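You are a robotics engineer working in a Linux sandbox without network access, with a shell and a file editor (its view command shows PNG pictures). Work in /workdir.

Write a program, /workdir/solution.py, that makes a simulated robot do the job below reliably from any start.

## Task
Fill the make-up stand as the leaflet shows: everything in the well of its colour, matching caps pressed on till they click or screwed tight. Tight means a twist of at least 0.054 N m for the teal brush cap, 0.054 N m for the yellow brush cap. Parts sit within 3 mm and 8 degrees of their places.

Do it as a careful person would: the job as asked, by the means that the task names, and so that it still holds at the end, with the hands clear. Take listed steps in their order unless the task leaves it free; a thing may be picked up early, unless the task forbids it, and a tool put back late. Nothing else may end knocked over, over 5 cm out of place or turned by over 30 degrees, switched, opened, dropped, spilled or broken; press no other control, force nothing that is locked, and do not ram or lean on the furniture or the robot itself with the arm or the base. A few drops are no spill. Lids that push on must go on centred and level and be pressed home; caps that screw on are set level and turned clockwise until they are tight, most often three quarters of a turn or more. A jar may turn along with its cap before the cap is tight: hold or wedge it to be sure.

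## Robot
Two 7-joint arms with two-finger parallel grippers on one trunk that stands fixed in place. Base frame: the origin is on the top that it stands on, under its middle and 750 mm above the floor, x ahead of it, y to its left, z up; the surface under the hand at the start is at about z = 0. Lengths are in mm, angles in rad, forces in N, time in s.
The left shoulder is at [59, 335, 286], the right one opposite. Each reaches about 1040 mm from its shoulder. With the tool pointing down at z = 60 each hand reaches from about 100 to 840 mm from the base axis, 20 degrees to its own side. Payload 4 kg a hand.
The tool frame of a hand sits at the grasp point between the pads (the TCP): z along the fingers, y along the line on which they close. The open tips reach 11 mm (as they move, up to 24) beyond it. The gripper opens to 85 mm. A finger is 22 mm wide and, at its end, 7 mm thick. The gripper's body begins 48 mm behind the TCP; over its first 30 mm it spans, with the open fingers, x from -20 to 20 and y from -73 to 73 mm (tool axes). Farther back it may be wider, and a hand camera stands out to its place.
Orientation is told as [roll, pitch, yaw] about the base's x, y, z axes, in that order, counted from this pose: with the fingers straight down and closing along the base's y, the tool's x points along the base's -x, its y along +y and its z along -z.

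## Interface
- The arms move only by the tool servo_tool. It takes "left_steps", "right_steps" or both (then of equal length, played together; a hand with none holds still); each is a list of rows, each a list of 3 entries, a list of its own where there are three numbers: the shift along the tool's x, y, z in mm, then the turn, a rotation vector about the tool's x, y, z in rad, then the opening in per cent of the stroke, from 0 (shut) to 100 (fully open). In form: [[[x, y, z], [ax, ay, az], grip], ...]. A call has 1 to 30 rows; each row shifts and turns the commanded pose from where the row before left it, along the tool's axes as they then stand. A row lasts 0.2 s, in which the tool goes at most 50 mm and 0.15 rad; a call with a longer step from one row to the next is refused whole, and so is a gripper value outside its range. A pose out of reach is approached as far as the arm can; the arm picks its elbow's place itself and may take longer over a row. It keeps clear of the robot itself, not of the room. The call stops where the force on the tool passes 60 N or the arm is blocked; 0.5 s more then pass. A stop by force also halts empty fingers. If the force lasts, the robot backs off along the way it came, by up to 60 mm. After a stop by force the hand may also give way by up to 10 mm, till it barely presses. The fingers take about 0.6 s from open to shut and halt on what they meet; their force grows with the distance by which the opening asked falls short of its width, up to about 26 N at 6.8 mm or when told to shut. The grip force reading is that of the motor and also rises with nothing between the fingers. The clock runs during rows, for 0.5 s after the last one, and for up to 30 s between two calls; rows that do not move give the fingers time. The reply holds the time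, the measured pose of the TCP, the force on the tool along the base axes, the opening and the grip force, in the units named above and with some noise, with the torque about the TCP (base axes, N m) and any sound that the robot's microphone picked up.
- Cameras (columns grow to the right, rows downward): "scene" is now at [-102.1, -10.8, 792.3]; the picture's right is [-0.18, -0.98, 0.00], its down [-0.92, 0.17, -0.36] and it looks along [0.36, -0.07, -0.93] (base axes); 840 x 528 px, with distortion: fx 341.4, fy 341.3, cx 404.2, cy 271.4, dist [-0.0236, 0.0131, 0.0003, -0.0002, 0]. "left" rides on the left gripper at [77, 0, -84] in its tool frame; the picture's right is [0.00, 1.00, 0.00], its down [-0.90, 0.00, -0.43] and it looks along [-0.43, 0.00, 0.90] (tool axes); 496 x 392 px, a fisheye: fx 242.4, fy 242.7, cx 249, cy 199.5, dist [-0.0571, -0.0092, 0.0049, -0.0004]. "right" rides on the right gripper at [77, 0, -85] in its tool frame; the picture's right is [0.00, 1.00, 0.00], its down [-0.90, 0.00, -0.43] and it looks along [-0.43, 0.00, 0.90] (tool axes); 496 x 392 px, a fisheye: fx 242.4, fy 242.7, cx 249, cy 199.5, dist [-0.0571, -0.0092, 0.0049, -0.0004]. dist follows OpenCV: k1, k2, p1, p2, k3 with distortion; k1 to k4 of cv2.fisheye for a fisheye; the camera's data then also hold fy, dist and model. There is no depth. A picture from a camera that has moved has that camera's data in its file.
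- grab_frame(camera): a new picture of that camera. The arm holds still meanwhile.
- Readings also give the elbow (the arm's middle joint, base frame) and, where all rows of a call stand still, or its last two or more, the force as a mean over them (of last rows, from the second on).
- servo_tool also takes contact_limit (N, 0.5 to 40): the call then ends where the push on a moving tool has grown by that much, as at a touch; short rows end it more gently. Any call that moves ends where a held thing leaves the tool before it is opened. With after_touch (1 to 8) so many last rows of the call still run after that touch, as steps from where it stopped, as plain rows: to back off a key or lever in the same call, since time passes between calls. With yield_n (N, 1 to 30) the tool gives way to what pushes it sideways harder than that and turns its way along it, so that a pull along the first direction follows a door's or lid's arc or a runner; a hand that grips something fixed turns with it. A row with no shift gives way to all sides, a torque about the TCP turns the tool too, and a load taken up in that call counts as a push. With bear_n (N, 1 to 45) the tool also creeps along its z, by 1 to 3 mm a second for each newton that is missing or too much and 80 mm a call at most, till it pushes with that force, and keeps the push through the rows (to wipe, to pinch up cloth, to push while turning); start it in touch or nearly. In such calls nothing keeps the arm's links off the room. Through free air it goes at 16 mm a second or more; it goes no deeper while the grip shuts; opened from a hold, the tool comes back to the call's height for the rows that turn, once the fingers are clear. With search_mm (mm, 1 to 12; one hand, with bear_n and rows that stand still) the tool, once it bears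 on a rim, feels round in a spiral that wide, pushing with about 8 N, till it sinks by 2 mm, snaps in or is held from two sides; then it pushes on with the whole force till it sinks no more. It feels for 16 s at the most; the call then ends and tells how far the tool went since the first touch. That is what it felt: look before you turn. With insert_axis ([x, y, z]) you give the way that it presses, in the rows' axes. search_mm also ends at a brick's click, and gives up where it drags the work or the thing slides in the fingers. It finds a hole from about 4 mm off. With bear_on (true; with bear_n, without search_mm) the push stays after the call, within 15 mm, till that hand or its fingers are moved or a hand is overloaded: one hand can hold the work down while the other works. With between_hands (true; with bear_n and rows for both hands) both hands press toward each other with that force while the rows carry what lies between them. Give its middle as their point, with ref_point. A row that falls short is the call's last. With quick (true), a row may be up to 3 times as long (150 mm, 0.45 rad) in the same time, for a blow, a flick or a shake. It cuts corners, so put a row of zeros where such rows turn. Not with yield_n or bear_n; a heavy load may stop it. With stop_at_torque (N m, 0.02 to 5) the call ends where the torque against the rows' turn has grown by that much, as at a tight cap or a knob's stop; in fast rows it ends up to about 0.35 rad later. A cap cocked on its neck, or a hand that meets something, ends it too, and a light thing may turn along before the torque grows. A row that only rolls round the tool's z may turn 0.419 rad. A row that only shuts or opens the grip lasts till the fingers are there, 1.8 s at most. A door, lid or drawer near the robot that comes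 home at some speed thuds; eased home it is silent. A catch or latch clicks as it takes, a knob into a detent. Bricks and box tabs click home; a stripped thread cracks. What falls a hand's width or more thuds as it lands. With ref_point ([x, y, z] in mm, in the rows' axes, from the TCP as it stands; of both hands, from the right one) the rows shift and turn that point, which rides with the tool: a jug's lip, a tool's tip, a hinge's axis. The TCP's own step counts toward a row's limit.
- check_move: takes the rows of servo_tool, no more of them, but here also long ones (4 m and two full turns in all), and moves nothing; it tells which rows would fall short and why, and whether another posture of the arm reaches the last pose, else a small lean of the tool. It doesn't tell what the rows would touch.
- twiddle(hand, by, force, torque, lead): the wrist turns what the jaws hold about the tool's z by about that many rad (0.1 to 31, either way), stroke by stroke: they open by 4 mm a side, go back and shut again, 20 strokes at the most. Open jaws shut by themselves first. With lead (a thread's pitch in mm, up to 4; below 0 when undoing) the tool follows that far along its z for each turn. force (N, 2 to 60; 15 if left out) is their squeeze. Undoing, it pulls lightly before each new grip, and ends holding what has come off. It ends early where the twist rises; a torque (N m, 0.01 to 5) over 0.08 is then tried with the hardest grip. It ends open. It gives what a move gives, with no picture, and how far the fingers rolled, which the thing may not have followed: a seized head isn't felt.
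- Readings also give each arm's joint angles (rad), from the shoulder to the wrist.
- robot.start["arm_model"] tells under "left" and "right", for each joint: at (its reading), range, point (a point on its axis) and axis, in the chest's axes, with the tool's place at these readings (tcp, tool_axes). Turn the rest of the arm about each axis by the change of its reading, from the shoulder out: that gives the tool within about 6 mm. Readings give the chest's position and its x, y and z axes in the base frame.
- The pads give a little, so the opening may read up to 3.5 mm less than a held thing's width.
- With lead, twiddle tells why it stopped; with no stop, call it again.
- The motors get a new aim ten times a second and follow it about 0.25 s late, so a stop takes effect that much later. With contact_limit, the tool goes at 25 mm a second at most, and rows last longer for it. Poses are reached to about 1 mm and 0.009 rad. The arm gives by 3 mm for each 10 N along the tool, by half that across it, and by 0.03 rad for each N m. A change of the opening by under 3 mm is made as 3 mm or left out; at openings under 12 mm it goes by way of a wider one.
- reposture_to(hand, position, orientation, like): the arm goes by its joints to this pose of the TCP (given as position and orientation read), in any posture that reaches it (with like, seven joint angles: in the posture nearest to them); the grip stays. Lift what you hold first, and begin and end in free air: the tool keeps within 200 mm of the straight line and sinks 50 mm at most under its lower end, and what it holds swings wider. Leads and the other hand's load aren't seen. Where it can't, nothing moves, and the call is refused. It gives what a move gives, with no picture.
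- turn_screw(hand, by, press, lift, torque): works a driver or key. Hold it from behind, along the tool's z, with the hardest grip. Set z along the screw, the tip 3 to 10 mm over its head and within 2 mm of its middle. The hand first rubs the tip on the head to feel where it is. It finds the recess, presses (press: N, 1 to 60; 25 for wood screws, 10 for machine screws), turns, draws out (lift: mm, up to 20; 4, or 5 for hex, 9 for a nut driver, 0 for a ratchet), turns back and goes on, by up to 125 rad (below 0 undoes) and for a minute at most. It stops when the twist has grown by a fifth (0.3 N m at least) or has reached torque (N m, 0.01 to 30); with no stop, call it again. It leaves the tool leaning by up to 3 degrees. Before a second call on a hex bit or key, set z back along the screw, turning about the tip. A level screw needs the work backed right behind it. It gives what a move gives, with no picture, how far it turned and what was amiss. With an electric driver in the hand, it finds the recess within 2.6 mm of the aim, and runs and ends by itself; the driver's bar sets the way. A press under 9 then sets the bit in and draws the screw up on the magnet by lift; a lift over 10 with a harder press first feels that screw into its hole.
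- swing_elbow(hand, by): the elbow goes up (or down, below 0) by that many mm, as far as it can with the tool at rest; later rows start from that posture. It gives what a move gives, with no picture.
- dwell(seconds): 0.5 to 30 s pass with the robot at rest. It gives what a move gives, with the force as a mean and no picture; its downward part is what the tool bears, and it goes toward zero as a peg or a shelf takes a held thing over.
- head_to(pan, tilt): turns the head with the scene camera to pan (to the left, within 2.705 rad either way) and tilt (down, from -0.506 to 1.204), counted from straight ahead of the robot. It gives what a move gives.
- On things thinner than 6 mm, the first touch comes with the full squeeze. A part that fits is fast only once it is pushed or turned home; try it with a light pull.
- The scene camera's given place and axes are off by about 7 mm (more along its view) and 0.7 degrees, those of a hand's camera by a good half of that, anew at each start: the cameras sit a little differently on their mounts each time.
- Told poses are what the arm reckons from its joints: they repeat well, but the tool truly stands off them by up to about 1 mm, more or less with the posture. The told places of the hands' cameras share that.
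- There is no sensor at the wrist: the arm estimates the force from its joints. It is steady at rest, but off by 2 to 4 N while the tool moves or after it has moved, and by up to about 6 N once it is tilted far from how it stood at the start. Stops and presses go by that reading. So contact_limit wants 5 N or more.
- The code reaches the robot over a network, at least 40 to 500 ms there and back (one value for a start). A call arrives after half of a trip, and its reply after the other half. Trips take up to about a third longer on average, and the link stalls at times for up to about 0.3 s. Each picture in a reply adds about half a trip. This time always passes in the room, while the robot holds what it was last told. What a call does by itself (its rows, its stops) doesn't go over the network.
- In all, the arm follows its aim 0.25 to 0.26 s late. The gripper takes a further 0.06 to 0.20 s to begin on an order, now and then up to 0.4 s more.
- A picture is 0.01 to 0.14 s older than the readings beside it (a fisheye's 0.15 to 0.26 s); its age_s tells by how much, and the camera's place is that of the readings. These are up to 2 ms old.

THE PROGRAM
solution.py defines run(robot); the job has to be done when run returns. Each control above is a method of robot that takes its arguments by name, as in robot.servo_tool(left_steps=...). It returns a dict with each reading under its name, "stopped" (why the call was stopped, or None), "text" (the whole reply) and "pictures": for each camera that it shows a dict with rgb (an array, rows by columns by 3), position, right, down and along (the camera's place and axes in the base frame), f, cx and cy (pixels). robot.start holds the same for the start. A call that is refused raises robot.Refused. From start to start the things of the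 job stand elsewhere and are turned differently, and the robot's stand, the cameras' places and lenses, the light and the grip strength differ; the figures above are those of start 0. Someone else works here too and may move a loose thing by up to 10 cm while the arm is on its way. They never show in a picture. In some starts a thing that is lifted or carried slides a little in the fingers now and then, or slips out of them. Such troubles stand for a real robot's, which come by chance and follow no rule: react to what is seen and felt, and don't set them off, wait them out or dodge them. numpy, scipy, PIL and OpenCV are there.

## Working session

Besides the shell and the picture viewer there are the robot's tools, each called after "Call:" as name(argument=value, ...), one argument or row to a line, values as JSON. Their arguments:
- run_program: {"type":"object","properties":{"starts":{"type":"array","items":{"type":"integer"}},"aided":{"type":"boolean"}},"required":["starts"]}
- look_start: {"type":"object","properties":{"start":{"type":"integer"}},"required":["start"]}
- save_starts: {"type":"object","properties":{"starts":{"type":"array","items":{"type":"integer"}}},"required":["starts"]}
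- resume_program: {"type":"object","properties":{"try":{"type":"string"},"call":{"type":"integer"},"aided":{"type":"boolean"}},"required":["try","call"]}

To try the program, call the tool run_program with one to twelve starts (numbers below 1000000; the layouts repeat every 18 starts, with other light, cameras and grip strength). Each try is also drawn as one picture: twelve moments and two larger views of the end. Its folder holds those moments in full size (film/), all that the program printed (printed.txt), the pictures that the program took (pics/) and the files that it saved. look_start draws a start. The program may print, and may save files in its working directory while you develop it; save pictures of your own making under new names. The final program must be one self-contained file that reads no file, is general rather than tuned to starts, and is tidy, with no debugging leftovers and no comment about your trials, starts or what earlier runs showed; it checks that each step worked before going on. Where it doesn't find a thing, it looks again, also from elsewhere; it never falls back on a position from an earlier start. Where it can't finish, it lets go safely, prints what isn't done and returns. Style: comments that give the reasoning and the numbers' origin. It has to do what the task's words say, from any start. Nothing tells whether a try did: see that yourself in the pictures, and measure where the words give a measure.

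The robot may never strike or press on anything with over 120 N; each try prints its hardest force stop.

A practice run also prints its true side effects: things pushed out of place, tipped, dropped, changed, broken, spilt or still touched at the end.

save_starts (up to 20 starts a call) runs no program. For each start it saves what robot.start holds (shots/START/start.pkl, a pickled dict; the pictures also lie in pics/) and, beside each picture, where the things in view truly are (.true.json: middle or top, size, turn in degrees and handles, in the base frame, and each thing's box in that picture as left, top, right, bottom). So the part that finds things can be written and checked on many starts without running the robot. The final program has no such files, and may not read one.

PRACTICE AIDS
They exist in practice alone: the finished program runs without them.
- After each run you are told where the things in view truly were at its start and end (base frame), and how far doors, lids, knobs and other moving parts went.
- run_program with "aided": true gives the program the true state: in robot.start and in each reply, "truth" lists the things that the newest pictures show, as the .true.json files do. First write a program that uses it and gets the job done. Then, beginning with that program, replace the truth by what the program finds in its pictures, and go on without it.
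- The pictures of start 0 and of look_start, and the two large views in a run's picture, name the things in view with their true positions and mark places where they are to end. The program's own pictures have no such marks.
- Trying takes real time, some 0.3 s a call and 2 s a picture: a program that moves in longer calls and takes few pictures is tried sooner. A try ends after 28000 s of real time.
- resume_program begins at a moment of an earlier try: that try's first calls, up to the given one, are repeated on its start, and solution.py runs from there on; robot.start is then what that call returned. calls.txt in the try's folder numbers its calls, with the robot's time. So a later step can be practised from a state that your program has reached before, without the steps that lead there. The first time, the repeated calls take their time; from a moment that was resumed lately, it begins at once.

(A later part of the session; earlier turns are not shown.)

```bash
cd /workdir; cat src/i_job.py tmp/devwrap.py
```

```text
from h_look import *
# ---------------------------------------------------------------------------------------------
# The job
# ---------------------------------------------------------------------------------------------

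TOUCH = 6.0             # N: just over the 2 to 4 N by which the force reading is off in motion
BUMP = 10.0             # N: ends a move that should meet nothing
TWIST = 0.1             # N m for the brush caps: nearly twice the 0.054 asked, as the reading is rough
TRIES = 12              # moves and hitches for one part before it is given up


class Job:
    def __init__(self, robot):
        self.robot, self.scene = robot, Scene()
        readings = dict(robot.start)
        left, right = self.arms = [Arm(robot, readings, self.scene, hand) for hand in HANDS]
        left.other, right.other = right, left
        self.eyes, self.planner = Eyes(robot, self.scene, self.arms), Planner(self.scene, self.arms)
        self.held = None        # the pose of the part in the hand, in the tool frame
        self.bias = None        # how a picture showed that pose when it was still known

    # ---- taking a part ----------------------------------------------------------------------

    def lower(self, arm, goal, short=0.0):
        """Go down to a pose, meeting nothing before the last `short` mm."""
        _, touched = arm.feel(goal, BUMP)
        if touched and apart(arm.tool, goal)[0] > short + 1:
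            raise Hitch(f"the {arm.hand} hand met something")
        arm.play([], still=2)

    def approach(self, part, hold):
        """Bring the open fingers round a part, looking at it from over the clutter and again from near by."""
        arm, planned = hold.arm, part.frame
        arm.opening = hold.opening
        arm.travel(hold.empty[::-1] + hold.loaded[1:])
        views = []
        for stage in (1, 0):
            views.append(arm.look())
            self.eyes.check_round(views, part.middle())
            self.eyes.refit(part, views)
            if not stage and part not in self.scene.placed:
                self.eyes.check_ends(part, views[-1:])
            path = [part.frame @ inverse(planned) @ tool for tool in hold.empty]
            distance, angle = apart(path[0], hold.empty[0])
            if distance > 12 or angle > 0.2 or (distance > 2.5 or angle > 0.06) and not self.planner.site(
                    part, part.frame, nudge=8).gap(hold.opening, along_path(path, (0, 20, 40, 70))):
                raise Moved(f"the {part.name} is not quite where it seemed")
            arm.move(path[stage + 1], speed=0.3, still=0)
            arm.way_back = path[stage + 1:]
            self.lower(arm, path[stage], 0 if stage else 2.5)

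    def take(self, part, hold):
        arm = hold.arm
        self.approach(part, hold)
        tool = arm.tool
        arm.grip(0.0)
        if not -3.5 < arm.width - 2 * part.radius < 2:      # the pads give by up to 3.5 mm
            width = arm.width
            arm.grip(hold.opening)
            self.scene.lose(part)
            raise Hitch(f"the fingers shut to {width:.1f} mm, not on the {part.name}")
        self.held = on_pads(inverse(tool) @ part.frame, inverse(hold.grip.tool))
        self.bias = self.eyes.in_hand(arm, part, self.held, arm.look()) @ inverse(self.held)
        part.last_seen, part.frame, part.sunk = part.middle(), None, None
        arm.load = balls_of(part, self.held)
        arm.way_back = [shifted(arm.aim, (goal - hold.loaded[0])[:3, 3]) for goal in hold.loaded[1:]]
        arm.withdraw()
        self.look_holding(arm, part)

    def look_holding(self, arm, part):
        """Update how the part sits in the hand, and give the view with the part blanked out."""
        if arm.width < 3:
            raise Hitch(f"the {part.name} has slipped out")
        view = arm.look()
        seen = self.eyes.in_hand(arm, part, self.bias @ self.held, view)
        held = on_pads(inverse(self.bias) @ seen, self.held)
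        if norm(apply(held, part.low[2] * EZ) - apply(self.held, part.low[2] * EZ)) > 1.0:      # more than the noise
            self.held, arm.load = held, balls_of(part, held)
        view.usable = view.open_to(None, [Thing(part.name, part.pieces, arm.tool @ seen)])
        return view

    # ---- putting it down --------------------------------------------------------------------

    def carry(self, arm, part, frames):
        """Bring the held part over the first of these poses at which the hand can leave it."""
        grip = Grip(0.0, inverse(self.held), ())
        for frame in frames:
            site = self.planner.site(part, frame)
            for _ in range(3):
                found = site.find_hold(arm, grip)
                if not found:
                    break
                hold = found[1]
                try:
                    arm.travel(hold.loaded[::-1] + hold.empty[1:])
                    return hold
                except NoWay:
                    self.planner.shunned.append(hold.loaded[0])
        raise Hitch(f"the hand can't put the {part.name} there as it holds it")

    def release(self, arm, hold):
        arm.grip(hold.opening)
        self.held, arm.load = None, np.zeros((0, 4))
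        arm.way_back = [shifted(arm.aim, (goal - hold.empty[0])[:3, 3]) for goal in hold.empty[1:]]
        arm.withdraw()

    def lay_down(self, arm, part, spot=None):
        """Leave the held part at this spot on the table, or at any other that is free."""
        spots = [frame for _, frame in sorted(self.planner.spots(part, arm.aim[:3, 3]), key=lambda item: item[0])]
        hold = self.carry(arm, part, spots if spot is None else [spot] + spots)
        frame = hold.loaded[0] @ self.held
        self.eyes.check_round([self.look_holding(arm, part)], frame[:3, 3])
        arm.way_back = [arm.aim]
        arm.feel(shifted(hold.loaded[0], -4 * EZ), TOUCH)
        if arm.tool[2, 3] > hold.loaded[0][2, 3] + 9:
            self.planner.shunned.append(hold.loaded[0])
            raise Hitch(f"the {part.name} met something before the table")
        part.frame = frame
        self.release(arm, hold)

    def insert(self, arm, part):
        """Put the held part into its well, or a cap on its host."""
        scene, host = self.scene, self.scene.host(part)
        hold = self.carry(arm, part, [scene.goal(part)])
        roll = inverse(scene.goal(part)) @ hold.loaded[0] @ self.held
        entry = STAND_TOP if host is None else SEATS[host.kind] + host.high[2]
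        depth = entry - SEATS[part.kind] - part.low[2]

        def tool_at(height):
            return shifted(scene.goal(part) @ roll, height * EZ) @ inverse(self.held)

        def height():
            return arm.tool[2, 3] - tool_at(0)[2, 3]

        def line_up(views):
            views.append(self.look_holding(arm, part))
            self.eyes.check_round(views, scene.goal(part)[:3, 3])
            if host is not None:
                self.eyes.refit(host, views)
            arm.move(tool_at(max(height(), depth + 5)), speed=0.3)
            return views

        views = line_up([])
        arm.way_back = [arm.aim]
        self.lower(arm, tool_at(depth + 14))
        for feel_round in (False, True):
            views = line_up(views[:1])
            text, _ = arm.feel(tool_at(-9), TOUCH)
            if height() > 4.5 and feel_round:
                text += arm.play([], still=3, bear_n=8, search_mm=5, insert_axis=(-arm.aim[2, :3]).tolist())
                text += arm.feel(shifted(arm.aim, -(height() + 9) * EZ), TOUCH)[0]
            if height() < 4.5:
                break
            arm.move(shifted(arm.aim, (depth + 14 - height()) * EZ), speed=0.2)
        else:
            self.planner.shunned.append(hold.loaded[0])
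            part.ends_known = False
            raise Hitch(f"the {part.name} doesn't go in")
        if host is None or part.kind == "lipstick cap" and ("snap" in text or self.press(arm)):
            scene.done.add(part)
        scene.place(part, scene.goal(part))
        self.release(arm, hold)
        views = [arm.look()]
        self.eyes.find_stand(views)
        self.eyes.refit(part, views)

    # ---- making caps fast -------------------------------------------------------------------

    def press(self, arm):
        """Press straight down from a touch till a cap clicks; tell whether it did. The arm gives 0.4 mm a newton."""
        start, clicked = arm.aim, False
        for limit in (13, 22):
            clicked = clicked or "snap" in arm.feel(shifted(start, -12 * EZ), limit, 1.5)[0] + arm.play([], still=1)
        arm.move(arm.tool, speed=0.1, still=0)
        return clicked

    def top_hold(self, part, tips):
        """A Hold from straight above with the fingertips at this height on a part in the stand."""
        grip = Grip(0.0, pose(TOOL_DOWN, (tips + finger_tip(2 * part.radius)) * EZ), ())
        site = self.planner.site(part, part.frame)
        near = self.eyes.nearest_arm(part.middle())
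        for arm in (near, near.other):
            if found := site.find_hold(arm, grip):
                return found[1]
        raise Hitch(f"no hand gets at the {part.name} from above")

    def press_home(self, part):
        """Press a lipstick cap that didn't click in the grip with the shut fingertips."""
        hold = self.top_hold(part, part.high[2] + 22)
        self.approach(part, hold)
        hold.arm.grip(0.0)
        hold.arm.feel(shifted(hold.arm.aim, -28 * EZ), TOUCH)
        if self.press(hold.arm) or hold.arm.tool[2, 3] < hold.empty[0][2, 3] - 21:
            self.scene.done.add(part)

    def screw_tight(self, part):
        """Turn a brush cap down. Its thread takes two turns of 2.6 mm; the square well holds the bottle."""
        hold = self.top_hold(part, 14)
        arm = hold.arm
        self.approach(part, hold)
        for _ in range(4):
            rolled, tight = arm.twiddle(14, TWIST, 2.6)
            part.turned += rolled
            if tight and part.turned < 7:       # too early: it sits askew, so back it off
                part.turned -= arm.twiddle(-2, TWIST, None)[0]
            elif tight and rolled < 0.5:        # a fresh grip can't turn it either
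                self.scene.place(part, shifted(self.scene.goal(part), -5 * EZ))
                self.scene.done.add(part)
                break
        arm.grip(hold.opening)

    # ---- the whole --------------------------------------------------------------------------

    def deliver(self, arm, part, spot):
        """Bring the held part to a spot or (None) to its place. After a hitch it is laid down to be taken anew."""
        give_up = False
        for _ in range(6):
            try:
                if spot is None and not give_up:
                    self.insert(arm, part)
                else:
                    self.lay_down(arm, part, spot)
                return
            except Hitch as hitch:
                if self.held is None:
                    raise
                if arm.width < 3 or isinstance(hitch, Dropped):
                    break
                print(f"{part.name}: {hitch}")
                host = self.scene.host(part)
                give_up = not isinstance(hitch, Moved) or host is not None and host not in self.scene.placed
                arm.withdraw()
        else:
            arm.way_back = [arm.aim]
            arm.feel(shifted(arm.aim, -HOVER * EZ), TOUCH)
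        part.last_seen = arm.tool[:3, 3]
        self.held, arm.load = None, np.zeros((0, 4))
        arm.grip(2 * part.radius + 12)
        raise Moved("it is out of the hand")

    def advance(self, parts, tries):
        """Make one move toward finishing these parts."""
        scene = self.scene
        for part in parts:
            if part in scene.placed:
                tries[part] += 1
                (self.screw_tight if part.kind == "brush cap" else self.press_home)(part)
                return
        # Lying parts go in aslant, which is easier while the stand is emptier.
        move = self.planner.next_move(sorted(parts, key=lambda p: (tries[p] // 4, p.frame[2, 2] > 0.99, -tries[p])))
        if move is None:
            tries.update(parts * 4)
            for part in parts:
                scene.lose(part)
            raise Hitch("no hand gets at the " + " or the ".join(part.name for part in parts))
        part, (hold, spot) = move
        tries[part if part in parts else parts[0]] += 1
        try:
            self.take(part, hold)
        except Hitch as hitch:
            if not isinstance(hitch, (Moved, Dropped)):
                self.planner.shunned.append(hold.empty[0])
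            if self.held is None:
                raise
        self.deliver(hold.arm, part, spot)

    def do_step(self, kind):
        scene, tries = self.scene, Counter()
        while True:
            try:
                for arm in self.arms:
                    arm.withdraw()
                self.eyes.find_missing()
                parts = [part for part in scene.others(*scene.done) if part.kind == kind and tries[part] < TRIES
                         and scene.host(part) in (None, *scene.done)]
                if not parts:
                    return
                self.advance(parts, tries)
            except Hitch as hitch:
                print(f"{kind}: {hitch}")

    def inspect(self):
        """Look the filled stand over, and take the hand away from it."""
        middle = self.scene.stand.frame[:3, 3]
        arm = self.eyes.nearest_arm(middle)
        views = self.eyes.look_round(arm, middle)
        self.eyes.find_stand(views)
        self.eyes.drop_gone(views, middle)
        arm.move(shifted(arm.aim, 60 * EZ))

    def run(self):
        self.eyes.survey()
        for _ in range(2):
            for kind in STEPS:
                self.do_step(kind)
            self.inspect()
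            if len(self.scene.done) == len(self.scene.parts):
                return


def run(robot):
    job = Job(robot)
    try:
        job.run()
    except Hitch as hitch:
        print(f"Stopped: {hitch}")
    left_over = [part.name for part in job.scene.parts if part not in job.scene.done]
    print("Not done: " + ", ".join(left_over) if left_over else "The stand is filled.")


# ===== dev logging =====
import pickle, time, traceback, builtins, sys
np.set_printoptions(precision=1, suppress=True, linewidth=200)
_LOG = open('log.txt', 'w'); _ST = dict(t=0.0, n=0, truth={}, job=None, pics=[], hitches=0)
def log(*a): builtins.print(f"{_ST['t']:7.1f}", *a, file=_LOG, flush=True)
def print(*a):
    _ST['hitches'] += 1; log('PRINT', *a)
class _Proxy:
    def __init__(s, r): s._r = r; s.start = r.start; s.Refused = r.Refused
    def __getattr__(s, name):
        f = getattr(s._r, name)
        def call(**k):
            try: r = f(**k)
            except s._r.Refused as e: log('REFUSED', name, e); raise
            _ST['n'] += 1; _ST['t'] = r.get('time', _ST['t']); j = _ST['job']
            if r.get('truth'): _ST['truth'].update({t['name']: t for t in r['truth']})
            if name == 'grab_frame':
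                p = r['pictures'][k['camera']]
                _ST['pics'].append(dict(cam=k['camera'], t=_ST['t'], call=_ST['n'], p={a: b for a, b in p.items() if a != 'rgb'}, truth=r.get('truth'), who=[fr.name for fr in traceback.extract_stack()[-6:-2]],
                    tool={a.hand: a.tool for a in j.arms}, width={a.hand: a.width for a in j.arms}, mount={a.hand: a.mount for a in j.arms}, held=j.held, part=_ST.get('part'),
                    stand=j.scene.stand.frame, boards={h: b.frame for h, b in j.scene.boards.items()}, parts={q.name: (q.frame, q.sunk) for q in j.scene.parts}, placed=[q.name for q in j.scene.placed]))
                pickle.dump(_ST['pics'], open('pics.pkl', 'wb')); log(f"#{_ST['n']} pic {len(_ST['pics'])}")
            elif name != 'head_to':
                h = k.get('hand') or ('left' if 'left_steps' in k else 'right')
                extra = [l.replace("the force on the tool changed by as much as was asked; the commanded pose now lies on the row's line, as far along as the tool got", 'TOUCH') for l in r['text'].split('\n') if not l.startswith(('left_', 'right_', 'time', 'chest', 'head pan', 'left joints', 'right joints', 'hardest press', 'stops so'))]
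                who = [fr.name for fr in traceback.extract_stack()[-4:-1] if fr.name != 'play']
                log(f"#{_ST['n']}", h[0], '.'.join(who), len(k.get(h + '_steps', [])), np.array(r[h + '_position']), 'F', np.array(r[h + '_wrist_force']), 'w', r[h + '_gripper_width'], *extra,
                    *(['miss', np.round(abs(np.array(k['like']) - r[h + '_joint angles']).max(), 2)] if 'like' in k else []))
            return r
        return call
def _err(part, frame):
    t = _ST['truth'].get(part.name)
    if t is None or frame is None: return ''
    return f"err {part.middle(frame) - t['centre']} tilt {np.degrees(np.arccos(np.clip(frame[2, 2], -1, 1))):.0f}/{t['tilt']}"
def _wrap(cls, name, before=None, after=None):
    f = getattr(cls, name) if isinstance(cls, type) else cls[name]
    def g(*a, **k):
        c = before(*a, **k) if before else None; t0 = time.process_time()
        r = f(*a, **k)
        if after: after(r, c, time.process_time() - t0, *a, **k)
        return r
    setattr(cls, name, g) if isinstance(cls, type) else cls.__setitem__(name, g)
def _pose(p, f): return 'None' if f is None else f"{p.middle(f)} z{np.round(f[:3, 2], 2).tolist()}"
def _take(j, part, hold): _ST['part'] = part.name
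_wrap(Job, 'take', _take)
_wrap(globals(), 'solve_mount', None, lambda r, c, dt, *a: log('MOUNT', r[0][:3, 3], round(r[1], 2)))
_wrap(Eyes, 'search', lambda e, l: e.scene.missing(), lambda r, c, dt, e, l: [log('FOUND', p.name, _pose(p, p.frame), _err(p, p.frame)) for p in c])
_wrap(Eyes, 'refit', lambda e, p, v: p.frame, lambda r, c, dt, e, p, v: log('refit', p.name, p.middle() - p.middle(c), f'{np.degrees(apart(c, p.frame)[1]):.1f}deg', _err(p, p.frame)))
_wrap(Eyes, 'find_stand', None, lambda r, c, dt, e, v: r > 1 and log('stand moved', round(r, 1), _err(Thing('make-up stand', e.scene.stand.pieces), e.scene.stand.frame)))
_wrap(Eyes, 'in_hand', None, lambda r, c, dt, e, arm, p, held, v: log('inhand', p.name, 'low', apply(inverse(held) @ r, p.low[2] * EZ) - p.low[2] * EZ, f'{np.degrees(turn_of((inverse(held) @ r)[:3, :3])[1]):.1f}deg', _err(p, arm.tool @ _ST['job'].held)))
_wrap(Scene, 'lose', lambda s, p: log('LOSE', p.name))
_wrap(Scene, 'furnish', lambda s, l, c: log('ROOM', *[None if f is None else f[:2, 3] for f in (l, c, s.boards['left'].frame, s.boards['right'].frame)]))
_wrap(Planner, 'next_move', None, lambda r, c, dt, *a: log('PLAN', f'{dt:.1f}s', *([r[0].name, _pose(r[0], r[0].frame), r[1].hold.arm.hand, r[1].hold.grip.slant, round(r[1].hold.grip.cost, 1), r[1].hold.opening, '->', _pose(r[0], r[1].spot)] if r else ['NONE'])))
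_wrap(Job, '__init__', lambda j, r: _ST.update(job=j))
_run = run
def run(robot):
    try: _run(_Proxy(robot))
    except Exception: log('CRASH', traceback.format_exc()); builtins.print('CRASH'); return
    finally: log('CPU', round(time.process_time()))
    j = _ST['job']; builtins.print('done', len(j.scene.done), 'hitches', _ST['hitches'] - 1)
```

```bash
cd /workdir; cat tmp/rp.py; echo ------; cat tmp/u4.py; echo ------; cat tmp/u13.py; echo -----; cat tmp/data.py | head -60; echo ----; cat tmp/t17.py
```

```text
"""replay helper: R('014_start10'); r.view(k), r.scene(k), r.show([k..])"""
import sys, os, pickle, glob
os.environ['OMP_NUM_THREADS']='1'
sys.path.insert(0,'/workdir/src')
from i_job import *
from PIL import Image
np.set_printoptions(precision=2, suppress=True, linewidth=200)
def grid(ims,n):
    h=max(i.shape[0] for i in ims);w=max(i.shape[1] for i in ims)
    ims=[np.pad(i,((0,h-i.shape[0]),(0,w-i.shape[1]),(0,0))) for i in ims]
    ims=ims+[ims[0]*0]*(-len(ims)%n)
    return np.vstack([np.hstack(ims[i:i+n]) for i in range(0,len(ims),n)])
class FakeArm:
    def __init__(s,e,h): s.hand=h; s.tool=e['tool'][h]; s.width=e['width'][h]; s.mount=e['mount'][h]; s.aim=s.tool
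class R:
    def __init__(s,name):
        s.dir='/workdir/runs/'+name; s.P=pickle.load(open(s.dir+'/pics.pkl','rb')); s.name=name
        s.files=sorted((f for f in glob.glob(s.dir+'/pics/*.png') if not os.path.basename(f).startswith('000_')),key=lambda f:int(os.path.basename(f).split('_')[0]))
    def at(s,t): return int(np.argmin([abs(p['t']-t) for p in s.P]))
    def truth(s,k):
        T={}
        for p in s.P[:k+1]: T.update({t['name']:t for t in p['truth'] or []})
        return T
    def arm(s,k): return FakeArm(s.P[k],s.P[k]['cam'])
    def view(s,k):
        e=s.P[k];p=dict(e['p']);p['rgb']=np.array(Image.open(s.files[k]).convert('RGB'))
        v=View(p,e['mount'].get(e['cam'],np.eye(4)),0.5)
        v.usable=v.open_to(None,[make_hand(e['tool'][h],e['width'][h]) for h in HANDS]); return v
    def scene(s,k):
        e=s.P[k];sc=Scene();sc.stand.frame=e['stand']
        sc.boards={h:Thing(h+' board',[box_piece('wood',BOARD_HALF,BOARD_TOP)],f) for h,f in e['boards'].items()}
        for p in sc.parts:
            p.frame,p.sunk=e['parts'][p.name]
            if p.name in e['placed']: sc.place(p,p.frame)
        sc.by={p.name:p for p in sc.parts}
        return sc
    def draw(s,k,zoom=1,over=True):
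        v=s.view(k);sc=s.scene(k);e=s.P[k]
        im=cv2.resize(np.clip(v.rgb*190,0,255).astype(np.uint8)[:,:,::-1],None,fx=zoom,fy=zoom,interpolation=cv2.INTER_CUBIC)
        things=[(p,p.frame) for p in sc.others()]+[(b,b.frame) for b in (sc.stand,*sc.boards.values()) if b.frame is not None]
        if e['held'] is not None: things.append((sc.by[e['part']],e['tool'][e['cam']]@e['held']))
        for p,f in things if over else ():
            for _,rim,_ in v.rims(p,f):
                q=np.rint(((v.project(rim)+.5)*zoom-.5)*16).astype(np.int32)
                cv2.polylines(im,[q],True,(0,255,0),1,cv2.LINE_AA,4)
        cv2.putText(im,f"{k} t={e['t']:.0f}",(4,14),0,.5,(255,255,255),1)
        return im
    def show(s,ks,n=3,zoom=1,over=True): cv2.imwrite('/workdir/tmp/o.png',grid([s.draw(k,zoom,over) for k in ks],min(n,len(ks))))
def crop(v,p,frame,size=100,px=200,paint=True):
    c=v.project(p.middle(frame));k=px/(size*v.scale(p.middle(frame)))
    M=np.array([[k,0,px/2-k*c[0]],[0,k,px/2-k*c[1]]])
    im=cv2.warpAffine(np.clip(v.rgb*190,0,255).astype(np.uint8)[:,:,::-1].copy(),M,(px,px),flags=cv2.INTER_CUBIC)
    pm=cv2.warpAffine((np.dstack([v.paints['black'],v.paints[p.colour],v.paints['gold' if p.kind in('lipstick','blusher brush') else 'hole']])*255*(.3+.7*v.usable[...,None])).astype(np.uint8),M,(px,px))
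    for _,rim,_ in v.rims(p,frame):
        q=np.rint((v.project(rim)*k+M[:,2])*16).astype(np.int32)
        cv2.polylines(pm if paint else im,[q],True,(255,255,255),1,cv2.LINE_AA,4)
    return np.vstack([im,pm]) if paint else im
if __name__=='__main__':
    r=R(sys.argv[1]);a=[x for x in sys.argv[2:] if x[0]!='-'];z=2 if '-z' in sys.argv else 1
    r.show([r.at(float(x[1:])) if x[0]=='t' else int(x) for x in a],3 if z==1 else 2,z,'-n' not in sys.argv)
------
from rp import *
import time
def outline(view,thing,frame,mask):
    covered=1-mask;out=[]
    for paint, rim, direction in reversed(view.rims(thing, frame)):
        pixels = view.project(rim)
        along = unit(view.project(rim + 0.1 * direction) - pixels)
        normal = along[:, ::-1] * (1, -1)
        free = sample(covered, pixels[:, None] + normal[:, None] * [[-2], [0], [1]], 1).max(1) == 0
        view.fill(covered, rim, 1)
        out.append((rim[free],normal[free]))
    return [np.vstack(c) for c in zip(*out)]
def est(arm,part,held,view):
    tool=arm.tool
    pts,nrm=outline(view,part,tool@held,cv2.erode(view.usable,np.ones((3,3),np.uint8)));pts=apply(inverse(tool),pts)
    im=cv2.GaussianBlur(np.sqrt(np.maximum(view.rgb,0)+0.05),(0,0),0.7)
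    gx,gy=cv2.Sobel(im,-1,1,0,scale=1/8),cv2.Sobel(im,-1,0,1,scale=1/8)
    c=part.middle(held);sight=unit((c-apply(inverse(tool),view.frame[:3,3]))*(1,0,1));across=np.cross(EY,sight)
    G=np.array(list(product(np.arange(-8,8.1,1),np.arange(-8,8.1,.4),np.radians(np.arange(-6,7,3)))))
    rot=np.array([turn(a*EY) for a in G[:5,2]]);rot=np.tile(rot,(len(G)//5,1,1))
    P=(pts-c)@rot.transpose(0,2,1)+c+(G[:,:1]*sight+G[:,1:2]*across)[:,None]
    px=view.project(apply(tool,P));a,b=sample(gx,px),sample(gy,px)
    n=norm(a*nrm[:,:1]+b*nrm[:,1:]);t=norm(a*nrm[:,1:]-b*nrm[:,:1])
    v=np.maximum(n-t,0);S=(v/(v+0.04)).mean(1)
    S2=S-0.001*(abs(G[:,0])+abs(G[:,1])+abs(G[:,2])*57*1.5)
    k=np.argmax(S2);near=(abs(G[:,0])<=2)&(abs(G[:,1])<=.81)&(G[:,2]==0)
    return G[k]*(1,1,57.3),S[k],S[near].max(),sight,across
if __name__=='__main__':
  for n in sys.argv[1:]:
    r=R(n);groups=[]
    for k,e in enumerate(r.P):
        if e['held'] is not None:
            if e['who'][-1]=='take': groups.append([])
            if e['who'][-1] in('take','look_holding'): groups[-1].append(k)
    for g in groups:
        e=r.P[g[0]];p=Part(*e['part'].split(' ',1));held=e['held']
        if len(g)<4: continue
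        s=f"{g[0]} {e['part'][:16]} {round(np.degrees(np.arctan2(held[0,2],-held[2,2])))}"
        for k in g:
            f=r.P[k];t={x['name']:x for x in f['truth']}.get(e['part']);T=(apply(inverse(f['tool'][f['cam']]),t['centre']) if t else np.full(3,np.nan))-p.middle(held)
            t0=time.time();x,a,b,si,ac=est(r.arm(k),p,held,r.view(k))
            s+=f" | {x[0]:.0f},{x[1]:.1f},{x[2]:.0f} ({T@si:.0f},{T@ac:.1f}) {100*a:.0f}/{100*b:.0f}"
        print(s)
  print(time.time()-t0)
------
from rp import *
import data
def feat(v,p,f,mask):
    eye=apply(inverse(f),v.frame[:3,3]);res=-eye[2]/norm(eye)*v.scale(f[:3,3])
    if res<.25: return None
    val=v.rgb.max(2)
    def ring(r,z): return apply(f,round_piece('',(z,r))[1])
    def get(P):
        px=v.project(P);m=(sample(mask,px)>0);return sample(val,px)[m]
    inner=np.vstack([ring(r,0) for r in (1.5,3,4.5,6)]);inner=inner[inner[:,2]>f[2,3]-2]
    rim=ring(8.8,0);rim=rim[rim[:,2]>f[2,3]-2]
    side=np.vstack([ring(10,z) for z in (6,14,22,30,38)]);side=side[unit(apply(inverse(f),side)[:,:2])@unit(eye[:2])>.5]
    a,b,c=get(inner),get(rim),get(side)
    if len(a)<30 or len(b)<5 or len(c)<5: return None
    return res,np.percentile(a,25)/np.median(c),np.percentile(a,25)/np.median(b),np.percentile(a,15)/np.percentile(a,85),np.percentile(a,25)
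rows=[]
for i in (0,1,2,3,4,5,6,7,11,12,13,14,17):
    V=data.views(i);F=pickle.load(open(f'found{i}.pkl','rb'))['parts']
    for n,f in F.items():
        if 'lipstick cap' in n and abs(f[2,2])<.9:
            p=Part(*n.split(' ',1))
            for v in V:
                for e,g in (('mouth',f),('top',p.reversed(f))):
                    x=feat(v,p,g,v.usable)
                    if x: rows.append((e,i,n[:4],np.array(x)))
r=R('014_start10')
for k,e in enumerate(r.P):
    f=e['parts']['red lipstick cap'][0]
    if f is not None and abs(f[2,2])<.5 and e['cam']=='right' and norm(np.array(e['p']['position'])-f[:3,3])<260:
        sc=r.scene(k);p=sc.by['red lipstick cap'];v=r.view(k);m=Eyes(None,sc,[]).masks([v],p,f)[0]
        for en,g in (('mouth',f),('top',p.reversed(f))):
            x=feat(v,p,g,m)
            if x: rows.append((en,100+k,'red',np.array(x)))
for x in sorted(rows,key=lambda x:(x[0],x[3][0])): print(*x)
-----
import sys,time,os;sys.path.insert(0,'/workdir/src')
from c_view import *
import cam,pickle
np.set_printoptions(precision=2,suppress=True,linewidth=170)
RUNS={i:('005' if i in(3,5,14,15) else '006')+f'_start{i}/' for i in range(18) if i not in (9,10)}
def raw(i):
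    import glob
    return [pickle.load(open(f,'rb')) for f in sorted(glob.glob(f'/workdir/runs/{RUNS[i]}pic[0-9]*.pkl'))]
def truth(D): return {t['name']:t for d in D for t in d['truth']}
def mounts(i): return pickle.load(open('/workdir/tmp/mounts.pkl','rb'))[i]
from d_find import *
def views(i,D=None):
    D=D or raw(i);M=mounts(i);V=[]
    for d in D:
        h=d['cam'];v=View(d['p'],M[h],.6);v.usable=v.open_to(None,[make_hand(d['tool'][h],d['r'][h+'_gripper_width'])]);v.tag=d['tag'];v.h=h;V.append(v)
    return V
def ori(r,p,y): return Rotation.from_euler('xyz',[r,p,y]).as_matrix()@TOOL_DOWN
def first(i):
    s=cam.start(i);V=[]
    H=[make_hand(pose(ori(*s[h+'_orientation']),s[h+'_position']),85) for h in HANDS]
    for c,p in s['pictures'].items():
        v=View(p,np.eye(4),6);v.usable=v.open_to(None,H);V.append(v)
    return V
----
from data import *
from g_plan import *
import multiprocessing as mp
cv2.setNumThreads(1)
def setup(i):
    s=cam.start(i);F=pickle.load(open(f'found{i}.pkl','rb'));sc=Scene();sc.stand.frame=F['stand']
    for h in HANDS: sc.boards[h]=Thing(h,[box_piece('wood',BOARD_HALF,BOARD_TOP)],flat_pose(*F['boards'][h][:2,3],0,yaw_of(F['boards'][h])))
    fn=f'room{i}.pkl'
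    if not os.path.exists(fn):
        V=first(i);pickle.dump((find_leaflet(V),find_trolley(V,sc.boards['left']),find_cloth([v for v in views(i) if v.h=='right'],sc.boards['right'])),open(fn,'wb'))
    R=pickle.load(open(fn,'rb'));sc.furnish(*R[:2]);sc.cloth=R[2]
    for p in sc.parts: p.frame=F['parts'].get(p.name)
    rd=dict(s);arms=[Arm(None,rd,sc,h) for h in HANDS];arms[0].other,arms[1].other=arms[1],arms[0]
    return sc,arms,Planner(sc,arms)
def ab(p): return p.colour[:2]+'-'+''.join(w[0] for w in p.kind.split())
def one(i):
    sc,arms,pl=setup(i);out=f'{i}:';T0=time.time()
    for kind in STEPS:
        todo=sorted([p for p in sc.parts if p.kind==kind and p.frame is not None],key=lambda p:ORDER*(p.frame[2,2]>.99))
        n=0
        while todo and n<12:
            n+=1
            t0=time.time();r=pl.next_move(todo);dt=time.time()-t0
            if not r: out+=f' FAIL {[ab(p) for p in todo]} {dt:.0f}s';break
            p,t=r
            if t.hold.grip.slant[0]>12 or dt>2: out+=f" {ab(p)}:{t.hold.arm.hand[0]}{t.hold.grip.slant[0]}"+(f"/c{t.hold.grip.cost:.1f}" if t.hold.grip.cost>1.5 else '')+(f"/{dt:.0f}s" if dt>2 else '')
            if t.spot is None:
                p.frame=sc.goal(p);sc.placed[p]=inverse(sc.stand.frame)@p.frame;todo.remove(p)
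            else: p.frame=t.spot;out+=f'>({t.spot[0,3]:.0f},{t.spot[1,3]:.0f},{"up" if t.spot[2,2]>.9 else round(np.degrees(np.arctan2(t.spot[1,2],t.spot[0,2])))})'
    return out+f' -- {time.time()-T0:.0f}s'
ORDER=1
if __name__=='__main__':
    print({k:len(grips_of(k)) for k in STEPS},len(hand_points(20)))
    L=[int(a) for a in sys.argv[1:]] or list(RUNS)
    with mp.Pool(2) as P:
        for r in P.imap(one,L): print(r,flush=True)
```

```bash
cd /workdir; sed -n 30,125p runs/014_start10/log.txt | cut -c1-210; ls runs/014_start10; ls runs
```

```text
   57.9 #25 pic 11
   61.4 #26 l look_round.move 7 [310.6 239.9 219.6] F [ 0.5 -0.3  0.7] w 0.0
   61.4 #27 pic 12
   65.0 #28 l look_round.move 7 [310.9 240.1 220.4] F [ 0.5 -1.3  0.6] w 0.0
   65.0 #29 pic 13
   68.6 #30 l look_round.move 7 [310.9 240.1 220.3] F [1.1 0.9 0. ] w 0.0
   68.6 #31 pic 14
   68.6 ROOM [462.  12.] [303. 426.] [309.9 240.3] [ 309.8 -259. ]
   68.6 FOUND teal nail polish [357.2 333.2  32.7] z[-0.0, -0.0, 1.0] err [ 0.2  0.2 -0.3] tilt 0/0
   68.6 FOUND yellow nail polish [380.  264.8  32.8] z[-0.0, 0.0, 1.0] err [-0.  -0.2 -0.2] tilt 0/0
   68.6 FOUND teal brush cap [ 311.7 -247.9   18. ] z[-0.69, 0.73, -0.03] err [-0.3  0.1 -0. ] tilt 92/92
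   68.6 FOUND yellow brush cap [ 223.2 -192.2   18.2] z[-0.59, -0.81, -0.03] err [0.2 2.8 0.2] tilt 92/92
   68.6 FOUND pink lipstick [280.5 163.3  44. ] z[0.0, -0.0, 1.0] err [-0.5  0.3  0. ] tilt 0/0
   68.6 FOUND red lipstick [156.5 243.5   9.3] z[-1.0, 0.03, -0.0] err [0.5 0.5 0.3] tilt 90/90
   68.6 FOUND purple lipstick [321.7 210.1  43.9] z[-0.0, 0.0, 1.0] err [-0.3  0.1 -0.1] tilt 0/0
   68.6 FOUND orange lipstick [266.7 223.2  44. ] z[0.0, -0.0, 1.0] err [-0.3  0.2 -0. ] tilt 0/0
   68.6 FOUND pink lipstick cap [ 233.2 -264.5   29.5] z[0.0, -0.0, 1.0] err [-0.8  1.5 -0.5] tilt 0/0
   68.6 FOUND red lipstick cap [ 441.1 -306.     9.8] z[0.98, -0.21, -0.0] err [-1.9 -0.  -0.2] tilt 90/90
   68.6 FOUND purple lipstick cap [ 389.7 -321.8   29.5] z[-0.0, 0.0, 1.0] err [-1.3  0.2 -0.5] tilt 0/0
   68.6 FOUND orange lipstick cap [ 293.4 -183.1   29.7] z[-0.0, -0.0, 1.0] err [ 0.4  0.9 -0.3] tilt 0/0
   68.6 FOUND blue blusher brush [384.9 210.1  65.3] z[0.01, 0.0, 1.0] err [-0.1  0.1  0.3] tilt 0/0
   68.6 PLAN 0.8s teal nail polish [357.2 333.2  32.7] z[-0.0, -0.0, 1.0] left (12, 1) 0.3 40.0 -> None
   83.4 #32 l follow_route.move 11 [363.8 324.  174.6] F [0.  0.1 0.6] w 39.9
   83.4 #33 pic 15
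   83.4 refit teal nail polish [-0.  -0.2  0. ] 0.4deg err [ 0.1 -0.  -0.3] tilt 0/0
   85.4 #34 l approach.move 2 [363.5 322.5 174.4] F [0.1 0.6 0.6] w 39.9
   89.7 #35 l lower.feel 17 [363.7 323.7  90.6] F [0.9 0.5 0.6] w 39.9
   91.0 #36 l approach.lower 2 [364.1 323.5  91. ] F [0.8 0.5 0.6] w 39.9
   91.0 #37 pic 16
   91.0 refit teal nail polish [-0.6  0.5  0. ] 0.6deg err [-0.4  0.5 -0.3] tilt 0/0
   93.0 #38 l approach.move 2 [364.1 324.6  90.9] F [0.6 0.4 0.3] w 39.9
   95.5 #39 l lower.feel 8 [358.7 331.   51.9] F [1.2 0.2 0.4] w 39.9
   96.7 #40 l approach.lower 2 [358.8 330.9  52.2] F [1.1 0.1 0.3] w 39.9
   98.3 #41 l take.grip 2 [358.7 331.   52.1] F [1.3 0.1 0.5] w 27.9
   98.3 #42 pic 17
   98.3 inhand teal nail polish low [-1.  -0.  -1.2] -0.6deg err [-0.2  0.9 -0.4] tilt 0/0
  102.1 #43 l withdraw.move 11 [358.3 331.1 194.2] F [ 0.   0.  -0.6] w 27.9
  102.1 #44 pic 18
  102.1 inhand teal nail polish low [-0.  -0.  -0.4] -0.4deg err [-0.6  1.  -0.3] tilt 0/0
  104.9 #45 r follow_route.move 6 [ 379.2 -330.2  299.7] F [ 0.3  1.4 -1. ] w 0.0
  108.2 #46 l follow_route.move 12 [234.7 -80.  193.6] F [-0.5  1.   0.4] w 27.9
  108.2 #47 pic 19
  108.2 inhand teal nail polish low [ 0.1  0.  -0.1] 0.2deg err [ 0.3  1.4 -0.9] tilt 0/0
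  110.6 #48 l line_up.move 4 [235.7 -80.  193.6] F [-0.5  1.2  0.2] w 27.9
  115.9 #49 l lower.feel 22 [235.4 -80.1  87.3] F [ 0.2  1.4 -0.4] w 27.9
  117.2 #50 l insert.lower 2 [235.4 -80.2  87.4] F [ 0.1  1.4 -0.4] w 27.9
  117.2 #51 pic 20
  117.2 inhand teal nail polish low [ 0.2  0.  -0.2] 0.2deg err [-0.   1.2 -0.1] tilt 0/0
  119.6 #52 l line_up.move 4 [235.4 -80.2  86.3] F [ 0.   1.3 -0.4] w 27.9
  122.0 #53 l insert.feel 8 [235.6 -79.8  58.1] F [-0.2  0.2  1.2] w 27.9 stopped in row 8 (left hand): TOUCH
  123.5 #54 l release.grip 2 [235.6 -79.8  58. ] F [0.  0.1 0.7] w 40.3
  126.4 #55 l withdraw.move 10 [236.3 -88.6 174.4] F [ 0.2  0.8 -0.2] w 40.3
  126.4 #56 pic 21
  126.4 refit teal nail polish [ 0.2 -0.9  0. ] 0.3deg err [-0.1  0.6  0. ] tilt 0/0
  126.4 PLAN 0.2s yellow nail polish [380.  264.8  32.8] z[-0.0, 0.0, 1.0] left (0, 0) 0.3 40.0 -> None
  132.8 #57 l follow_route.move 23 [378.5 265.9 173.1] F [ 0.1 -0.2  0.3] w 40.3
  132.8 #58 pic 22
  132.8 PRINT nail polish: the stand is not in sight
  132.8 PLAN 0.3s yellow nail polish [380.  264.8  32.8] z[-0.0, 0.0, 1.0] left (0, 0) 0.3 40.0 -> None
  135.5 #59 l follow_route.move 4 [378.6 264.3 174.1] F [ 0.3  0.7 -0.1] w 40.3
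  135.5 #60 pic 23
  135.5 PRINT nail polish: the stand is not in sight
  135.5 PLAN 0.6s yellow nail polish [380.  264.8  32.8] z[-0.0, 0.0, 1.0] left (12, 1) 1.1 40.0 -> None
  145.0 #61 l travel.follow_route.reposture 0 [378.3 253.4 174.2] F [ 0.7 -0.5  0.1] w 40.3 miss 0.02
  146.8 #62 l follow_route.move 4 [378.2 253.3 174.2] F [ 0.9 -0.3  0.2] w 40.3
  146.8 #63 pic 24
  146.8 refit yellow nail polish [-0.1  0.3  0. ] 0.3deg err [-0.2  0.1 -0.2] tilt 0/0
  148.7 #64 l approach.move 2 [378.1 253.2 174.2] F [ 0.7 -0.4 -0.2] w 40.3
  152.8 #65 l lower.feel 16 [378.6 253.6  95.9] F [-0.3  1.2  1.3] w 40.3
  154.1 #66 l approach.lower 2 [378.6 253.7  95.8] F [-0.4  1.4  1.2] w 40.3
  154.1 #67 pic 25
  154.1 refit yellow nail polish [0.1 0.5 0. ] 0.3deg err [-0.   0.6 -0.2] tilt 0/0
  156.1 #68 l approach.move 2 [378.6 253.7  95.8] F [-0.3  1.4  1.2] w 40.3
  158.6 #69 l lower.feel 8 [379.8 261.8  56.3] F [-0.5  0.6  1.3] w 40.3
  159.9 #70 l approach.lower 2 [379.5 261.9  56.8] F [-0.7  0.7  1.5] w 40.3
  161.5 #71 l take.grip 2 [379.6 262.   56.7] F [-0.6  0.6  1.5] w 27.9
  161.5 #72 pic 26
  161.5 inhand yellow nail polish low [-0.9 -0.  -1.5] -1.2deg err [ 0.1  0.7 -0.3] tilt 0/0
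  165.3 #73 l withdraw.move 11 [380.2 262.3 199. ] F [-0.8  1.3  0. ] w 27.9
  165.3 #74 pic 27
  165.3 inhand yellow nail polish low [-0.4 -0.  -0.1] 0.6deg err [0.7 1.  0. ] tilt 0/0
  168.6 #75 l follow_route.move 9 [219.7  31.5 199.8] F [-0.2  1.1  1.1] w 27.9
  168.6 #76 pic 28
  168.6 inhand yellow nail polish low [-0.3 -0.   0. ] 0.1deg err [ 0.2  1.1 -0.2] tilt 0/1
  170.8 #77 l line_up.move 4 [219.8  31.6 199.8] F [-0.1  1.1  1. ] w 27.9
  176.1 #78 l lower.feel 22 [219.5  31.6  92.1] F [-0.3  0.9  0. ] w 27.9
  177.4 #79 l insert.lower 2 [219.6  31.5  92.4] F [-0.2  1.  -0.1] w 27.9
  177.4 #80 pic 29
  177.4 inhand yellow nail polish low [-0.3 -0.  -0.1] 0.9deg err [ 0.1  1.1 -0.6] tilt 0/1
  179.7 #81 l line_up.move 4 [219.7  31.2  91.8] F [-0.1  0.9  0.2] w 27.9
  182.2 #82 l insert.feel 8 [219.9  31.5  62.8] F [-0.3  0.7  2.4] w 27.9 stopped in row 8 (left hand): TOUCH
  183.7 #83 l release.grip 2 [219.9  31.5  62.7] F [-0.4  0.7  1.6] w 39.9
  186.5 #84 l withdraw.move 10 [220.5  22.  174. ] F [0.4 0.2 1. ] w 39.9
  186.5 #85 pic 30
  186.5 refit yellow nail polish [ 0.3 -0.7  0. ] 0.3deg err [-0.  -0.2  0. ] tilt 0/0
  186.5 PLAN 4.7s teal brush cap [ 311.7 -247.9   18. ] z[-0.69, 0.73, -0.03] right (70, 0) 1.4 32.0 -> [ 259.  -390.    10.3] z[1.0, 0.0, -0.03]
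calls.txt
film
film.png
log.txt
pics
pics.pkl
printed.txt
solution.py
002_start2
003_start2
004_start9
005_start14
005_start15
005_start3
005_start5
006_start0
006_start1
006_start11
006_start12
006_start13
006_start16
006_start17
006_start2
006_start4
006_start6
006_start7
006_start8
007_start9
008_start9
009_start9
010_start9
011_start9
012_start9
013_start13
014_start10
014_start8
015_start9
016_start1
016_start8
016_start9
```

```bash
cd /workdir/tmp; OMP_NUM_THREADS=1 python3 u13.py > u13.out 2>&1; awk '{printf "%s | ", $0; if (NR%3==0) print ""}' u13.out | cut -c1-200 | head -50; grep -h "twiddle" ../runs/014_start10/log.txt | head -4 | cut -c1-420; grep -h "leant\|out of reach\|REFUSED" ../runs/014_start*/log.txt | cut -c1-400 | head -6
```

```text
mouth 17 red  [0.25 0.29 0.68 0.34 0.2 ] | mouth 0 pink [0.25 0.17 0.37 0.63 0.26] | mouth 13 red  [0.25 0.16 0.48 0.52 0.13] | 
mouth 17 red  [0.25 0.21 0.41 0.36 0.14] | mouth 11 purp [0.25 0.87 0.81 0.18 0.44] | mouth 11 purp [0.26 1.64 0.93 0.85 0.99] | 
mouth 4 pink [0.28 0.34 0.54 0.77 0.33] | mouth 17 red  [0.28 0.2  0.49 0.74 0.15] | mouth 1 pink [0.28 0.37 0.83 0.81 0.39] | 
mouth 11 purp [0.29 0.27 0.81 0.28 0.26] | mouth 329 red [0.29 0.72 0.76 0.69 0.24] | mouth 1 red  [0.29 0.2  0.56 0.46 0.16] | 
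mouth 2 red  [0.29 0.47 0.88 0.6  0.47] | mouth 3 pink [0.29 0.29 0.46 0.53 0.25] | mouth 2 red  [0.29 0.49 0.52 0.36 0.28] | 
mouth 2 red  [0.29 0.38 0.46 0.53 0.24] | mouth 3 pink [0.3  0.26 0.52 0.46 0.32] | mouth 14 red  [0.3  0.25 0.24 0.47 0.21] | 
mouth 3 pink [0.3  0.25 0.37 0.68 0.22] | mouth 3 red  [0.3  0.12 0.17 0.47 0.12] | mouth 1 red  [0.33 0.14 0.38 0.34 0.11] | 
mouth 0 pink [0.33 0.1  0.24 0.54 0.11] | mouth 3 red  [0.34 0.2  0.4  0.81 0.2 ] | mouth 5 red  [0.34 0.03 0.08 0.19 0.02] | 
mouth 0 pink [0.35 0.1  0.21 0.55 0.11] | mouth 0 pink [0.35 0.12 0.29 0.55 0.18] | mouth 14 red  [0.35 0.26 0.56 0.69 0.24] | 
mouth 5 red  [0.35 0.1  0.21 0.44 0.08] | mouth 7 purp [0.36 0.29 0.58 0.68 0.19] | mouth 11 purp [0.36 0.08 0.13 0.26 0.05] | 
mouth 6 red  [0.36 0.27 0.46 0.74 0.22] | mouth 1 pink [0.36 0.29 0.36 0.63 0.2 ] | mouth 1 pink [0.36 0.41 0.44 0.66 0.28] | 
mouth 4 purp [0.36 0.2  0.23 0.24 0.09] | mouth 4 purp [0.37 0.34 0.69 0.13 0.13] | mouth 2 red  [0.37 0.3  0.49 0.44 0.24] | 
mouth 5 red  [0.37 0.07 0.28 0.39 0.06] | mouth 3 pink [0.37 0.17 0.25 0.74 0.18] | mouth 17 red  [0.37 0.18 0.38 0.81 0.14] | 
mouth 12 purp [0.37 0.13 0.38 0.23 0.08] | mouth 17 red  [0.37 0.14 0.64 0.61 0.1 ] | mouth 17 red  [0.38 0.15 0.62 0.66 0.11] | 
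mouth 4 purp [0.39 0.22 0.46 0.65 0.09] | mouth 1 pink [0.4  0.24 0.42 0.65 0.22] | mouth 13 red  [0.43 0.12 0.18 0.35 0.12] | 
mouth 13 red  [0.43 0.12 0.46 0.47 0.12] | mouth 3 red  [0.45 0.1  0.19 0.65 0.11] | mouth 3 red  [0.46 0.11 0.27 0.73 0.11] | 
mouth 14 red  [0.48 0.1  0.21 0.39 0.1 ] | mouth 14 red  [0.48 0.17 0.35 0.51 0.17] | mouth 163 red [0.68 0.21 0.9  0.54 0.17] | 
mouth 173 red [0.77 0.07 1.04 0.26 0.07] | mouth 150 red [0.77 0.12 1.14 0.36 0.11] | mouth 142 red [0.77 0.08 0.91 0.23 0.07] | 
mouth 164 red [0.85 0.1  0.62 0.45 0.08] | top 12 purp [0.28 0.47 0.72 0.81 0.3 ] | top 3 purp [0.28 0.93 0.86 0.88 0.48] | 
top 12 purp [0.29 0.39 0.65 0.81 0.25] | top 7 purp [0.34 0.3  0.6  0.81 0.18] | top 6 red  [0.34 0.57 0.69 0.84 0.44] | 
top 7 purp [0.34 0.76 1.08 0.36 0.54] | top 7 purp [0.35 0.3  0.54 0.81 0.19] | top 6 red  [0.36 0.49 0.73 0.79 0.42] | 
top 12 purp [0.36 0.28 0.32 0.29 0.15] | top 7 purp [0.37 1.37 1.57 0.59 0.87] | top 6 red  [0.38 0.56 0.69 0.71 0.44] | 
top 11 oran [0.38 0.54 0.76 0.84 0.64] | top 0 purp [0.38 0.68 0.62 0.67 0.37] | top 11 oran [0.38 0.52 0.64 0.8  0.6 ] | 
top 0 purp [0.39 0.51 0.61 0.69 0.34] | top 12 purp [0.39 0.28 0.52 0.15 0.18] | top 7 purp [0.4  1.81 1.   0.93 1.36] | 
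top 6 red  [0.4  0.47 0.5  0.71 0.42] | top 12 purp [0.4  1.73 1.3  0.95 1.21] | top 6 red  [0.41 0.45 0.61 0.78 0.36] | 
top 3 purp [0.45 0.84 0.9  0.93 0.55] | top 3 purp [0.46 2.05 1.01 0.95 0.62] | top 3 purp [0.46 0.45 1.08 0.94 0.5 ] | 
top 0 purp [0.47 0.38 0.55 0.69 0.26] | top 11 oran [0.47 0.4  0.62 0.9  0.43] | top 0 purp [0.47 0.43 0.53 0.56 0.28] | 
top 11 oran [0.48 0.42 0.67 0.84 0.45] | top 12 purp [0.5  0.31 0.59 0.86 0.18] | top 12 purp [0.51 0.3  0.41 0.79 0.18] | 
top 6 red  [0.51 0.39 0.62 0.88 0.34] | top 6 red  [0.52 0.45 0.51 0.86 0.32] | top 3 purp [0.58 0.82 1.06 0.94 0.46] | 
top 341 red [0.6  0.54 0.72 0.87 0.44] | top 332 red [0.75 0.57 0.7  0.87 0.51] | top 3 purp [0.85 1.09 0.87 0.93 0.4 ] | 
top 3 purp [0.88 1.4  0.97 0.92 0.48] | top 3 purp [0.92 0.83 0.91 0.94 0.47] | top 3 purp [0.93 0.91 0.94 0.94 0.46] | 
top 3 purp [0.95 0.83 0.93 0.94 0.51] | top 3 purp [0.96 0.93 0.98 0.95 0.46] | top 342 red [1.42 0.61 0.7  0.93 0.53] | 
top 333 red [1.67 0.37 0.74 0.93 0.38] | top 343 red [2.01 0.85 0.96 0.96 0.52] | top 334 red [2.36 0.68 0.93 0.91 0.41] | 
  649.7 #244 r advance.screw_tight.twiddle 0 [218.1  34.   92.1] F [-0.4  0.8 -1.5] w 28.3 fingers rolled: 12.392 strokes: 6 stopped: the twist at the wrist rose to the torque asked for
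  661.6 #245 r advance.screw_tight.twiddle 0 [218.2  34.2  92.1] F [ 0.3  0.  -1.4] w 28.8 fingers rolled: 0.035 strokes: 2 stopped: the twist at the wrist rose to the torque asked for
  968.5 #357 r advance.screw_tight.twiddle 0 [233.6 -77.6  97.3] F [-0.8  2.  -1.3] w 29.6 fingers rolled: 13.998 strokes: 5
  995.3 #358 r advance.screw_tight.twiddle 0 [234.  -78.1  96.2] F [ 1.8  1.  -0.1] w 28.3 fingers rolled: 3.176 strokes: 3 stopped: the twist at the wrist rose to the torque asked for
  262.4 REFUSED reposture_to it found no way there; nothing moved
  265.0 REFUSED reposture_to it found no way there; nothing moved
  863.9 REFUSED reposture_to it found no way there; nothing moved
 1013.9 #361 r withdraw.move 30 [228.2 -72.8 122.7] F [ 1.2  0.5 -1.4] w 32.3 right hand out of reach, approached as far as the arm can: row 22 (row 22: the arm would meet the robot's body; short by 1.0 mm and 0.052 rad)
 2316.2 REFUSED reposture_to it found no way there; nothing moved
 2316.2 REFUSED reposture_to it found no way there; nothing moved
```

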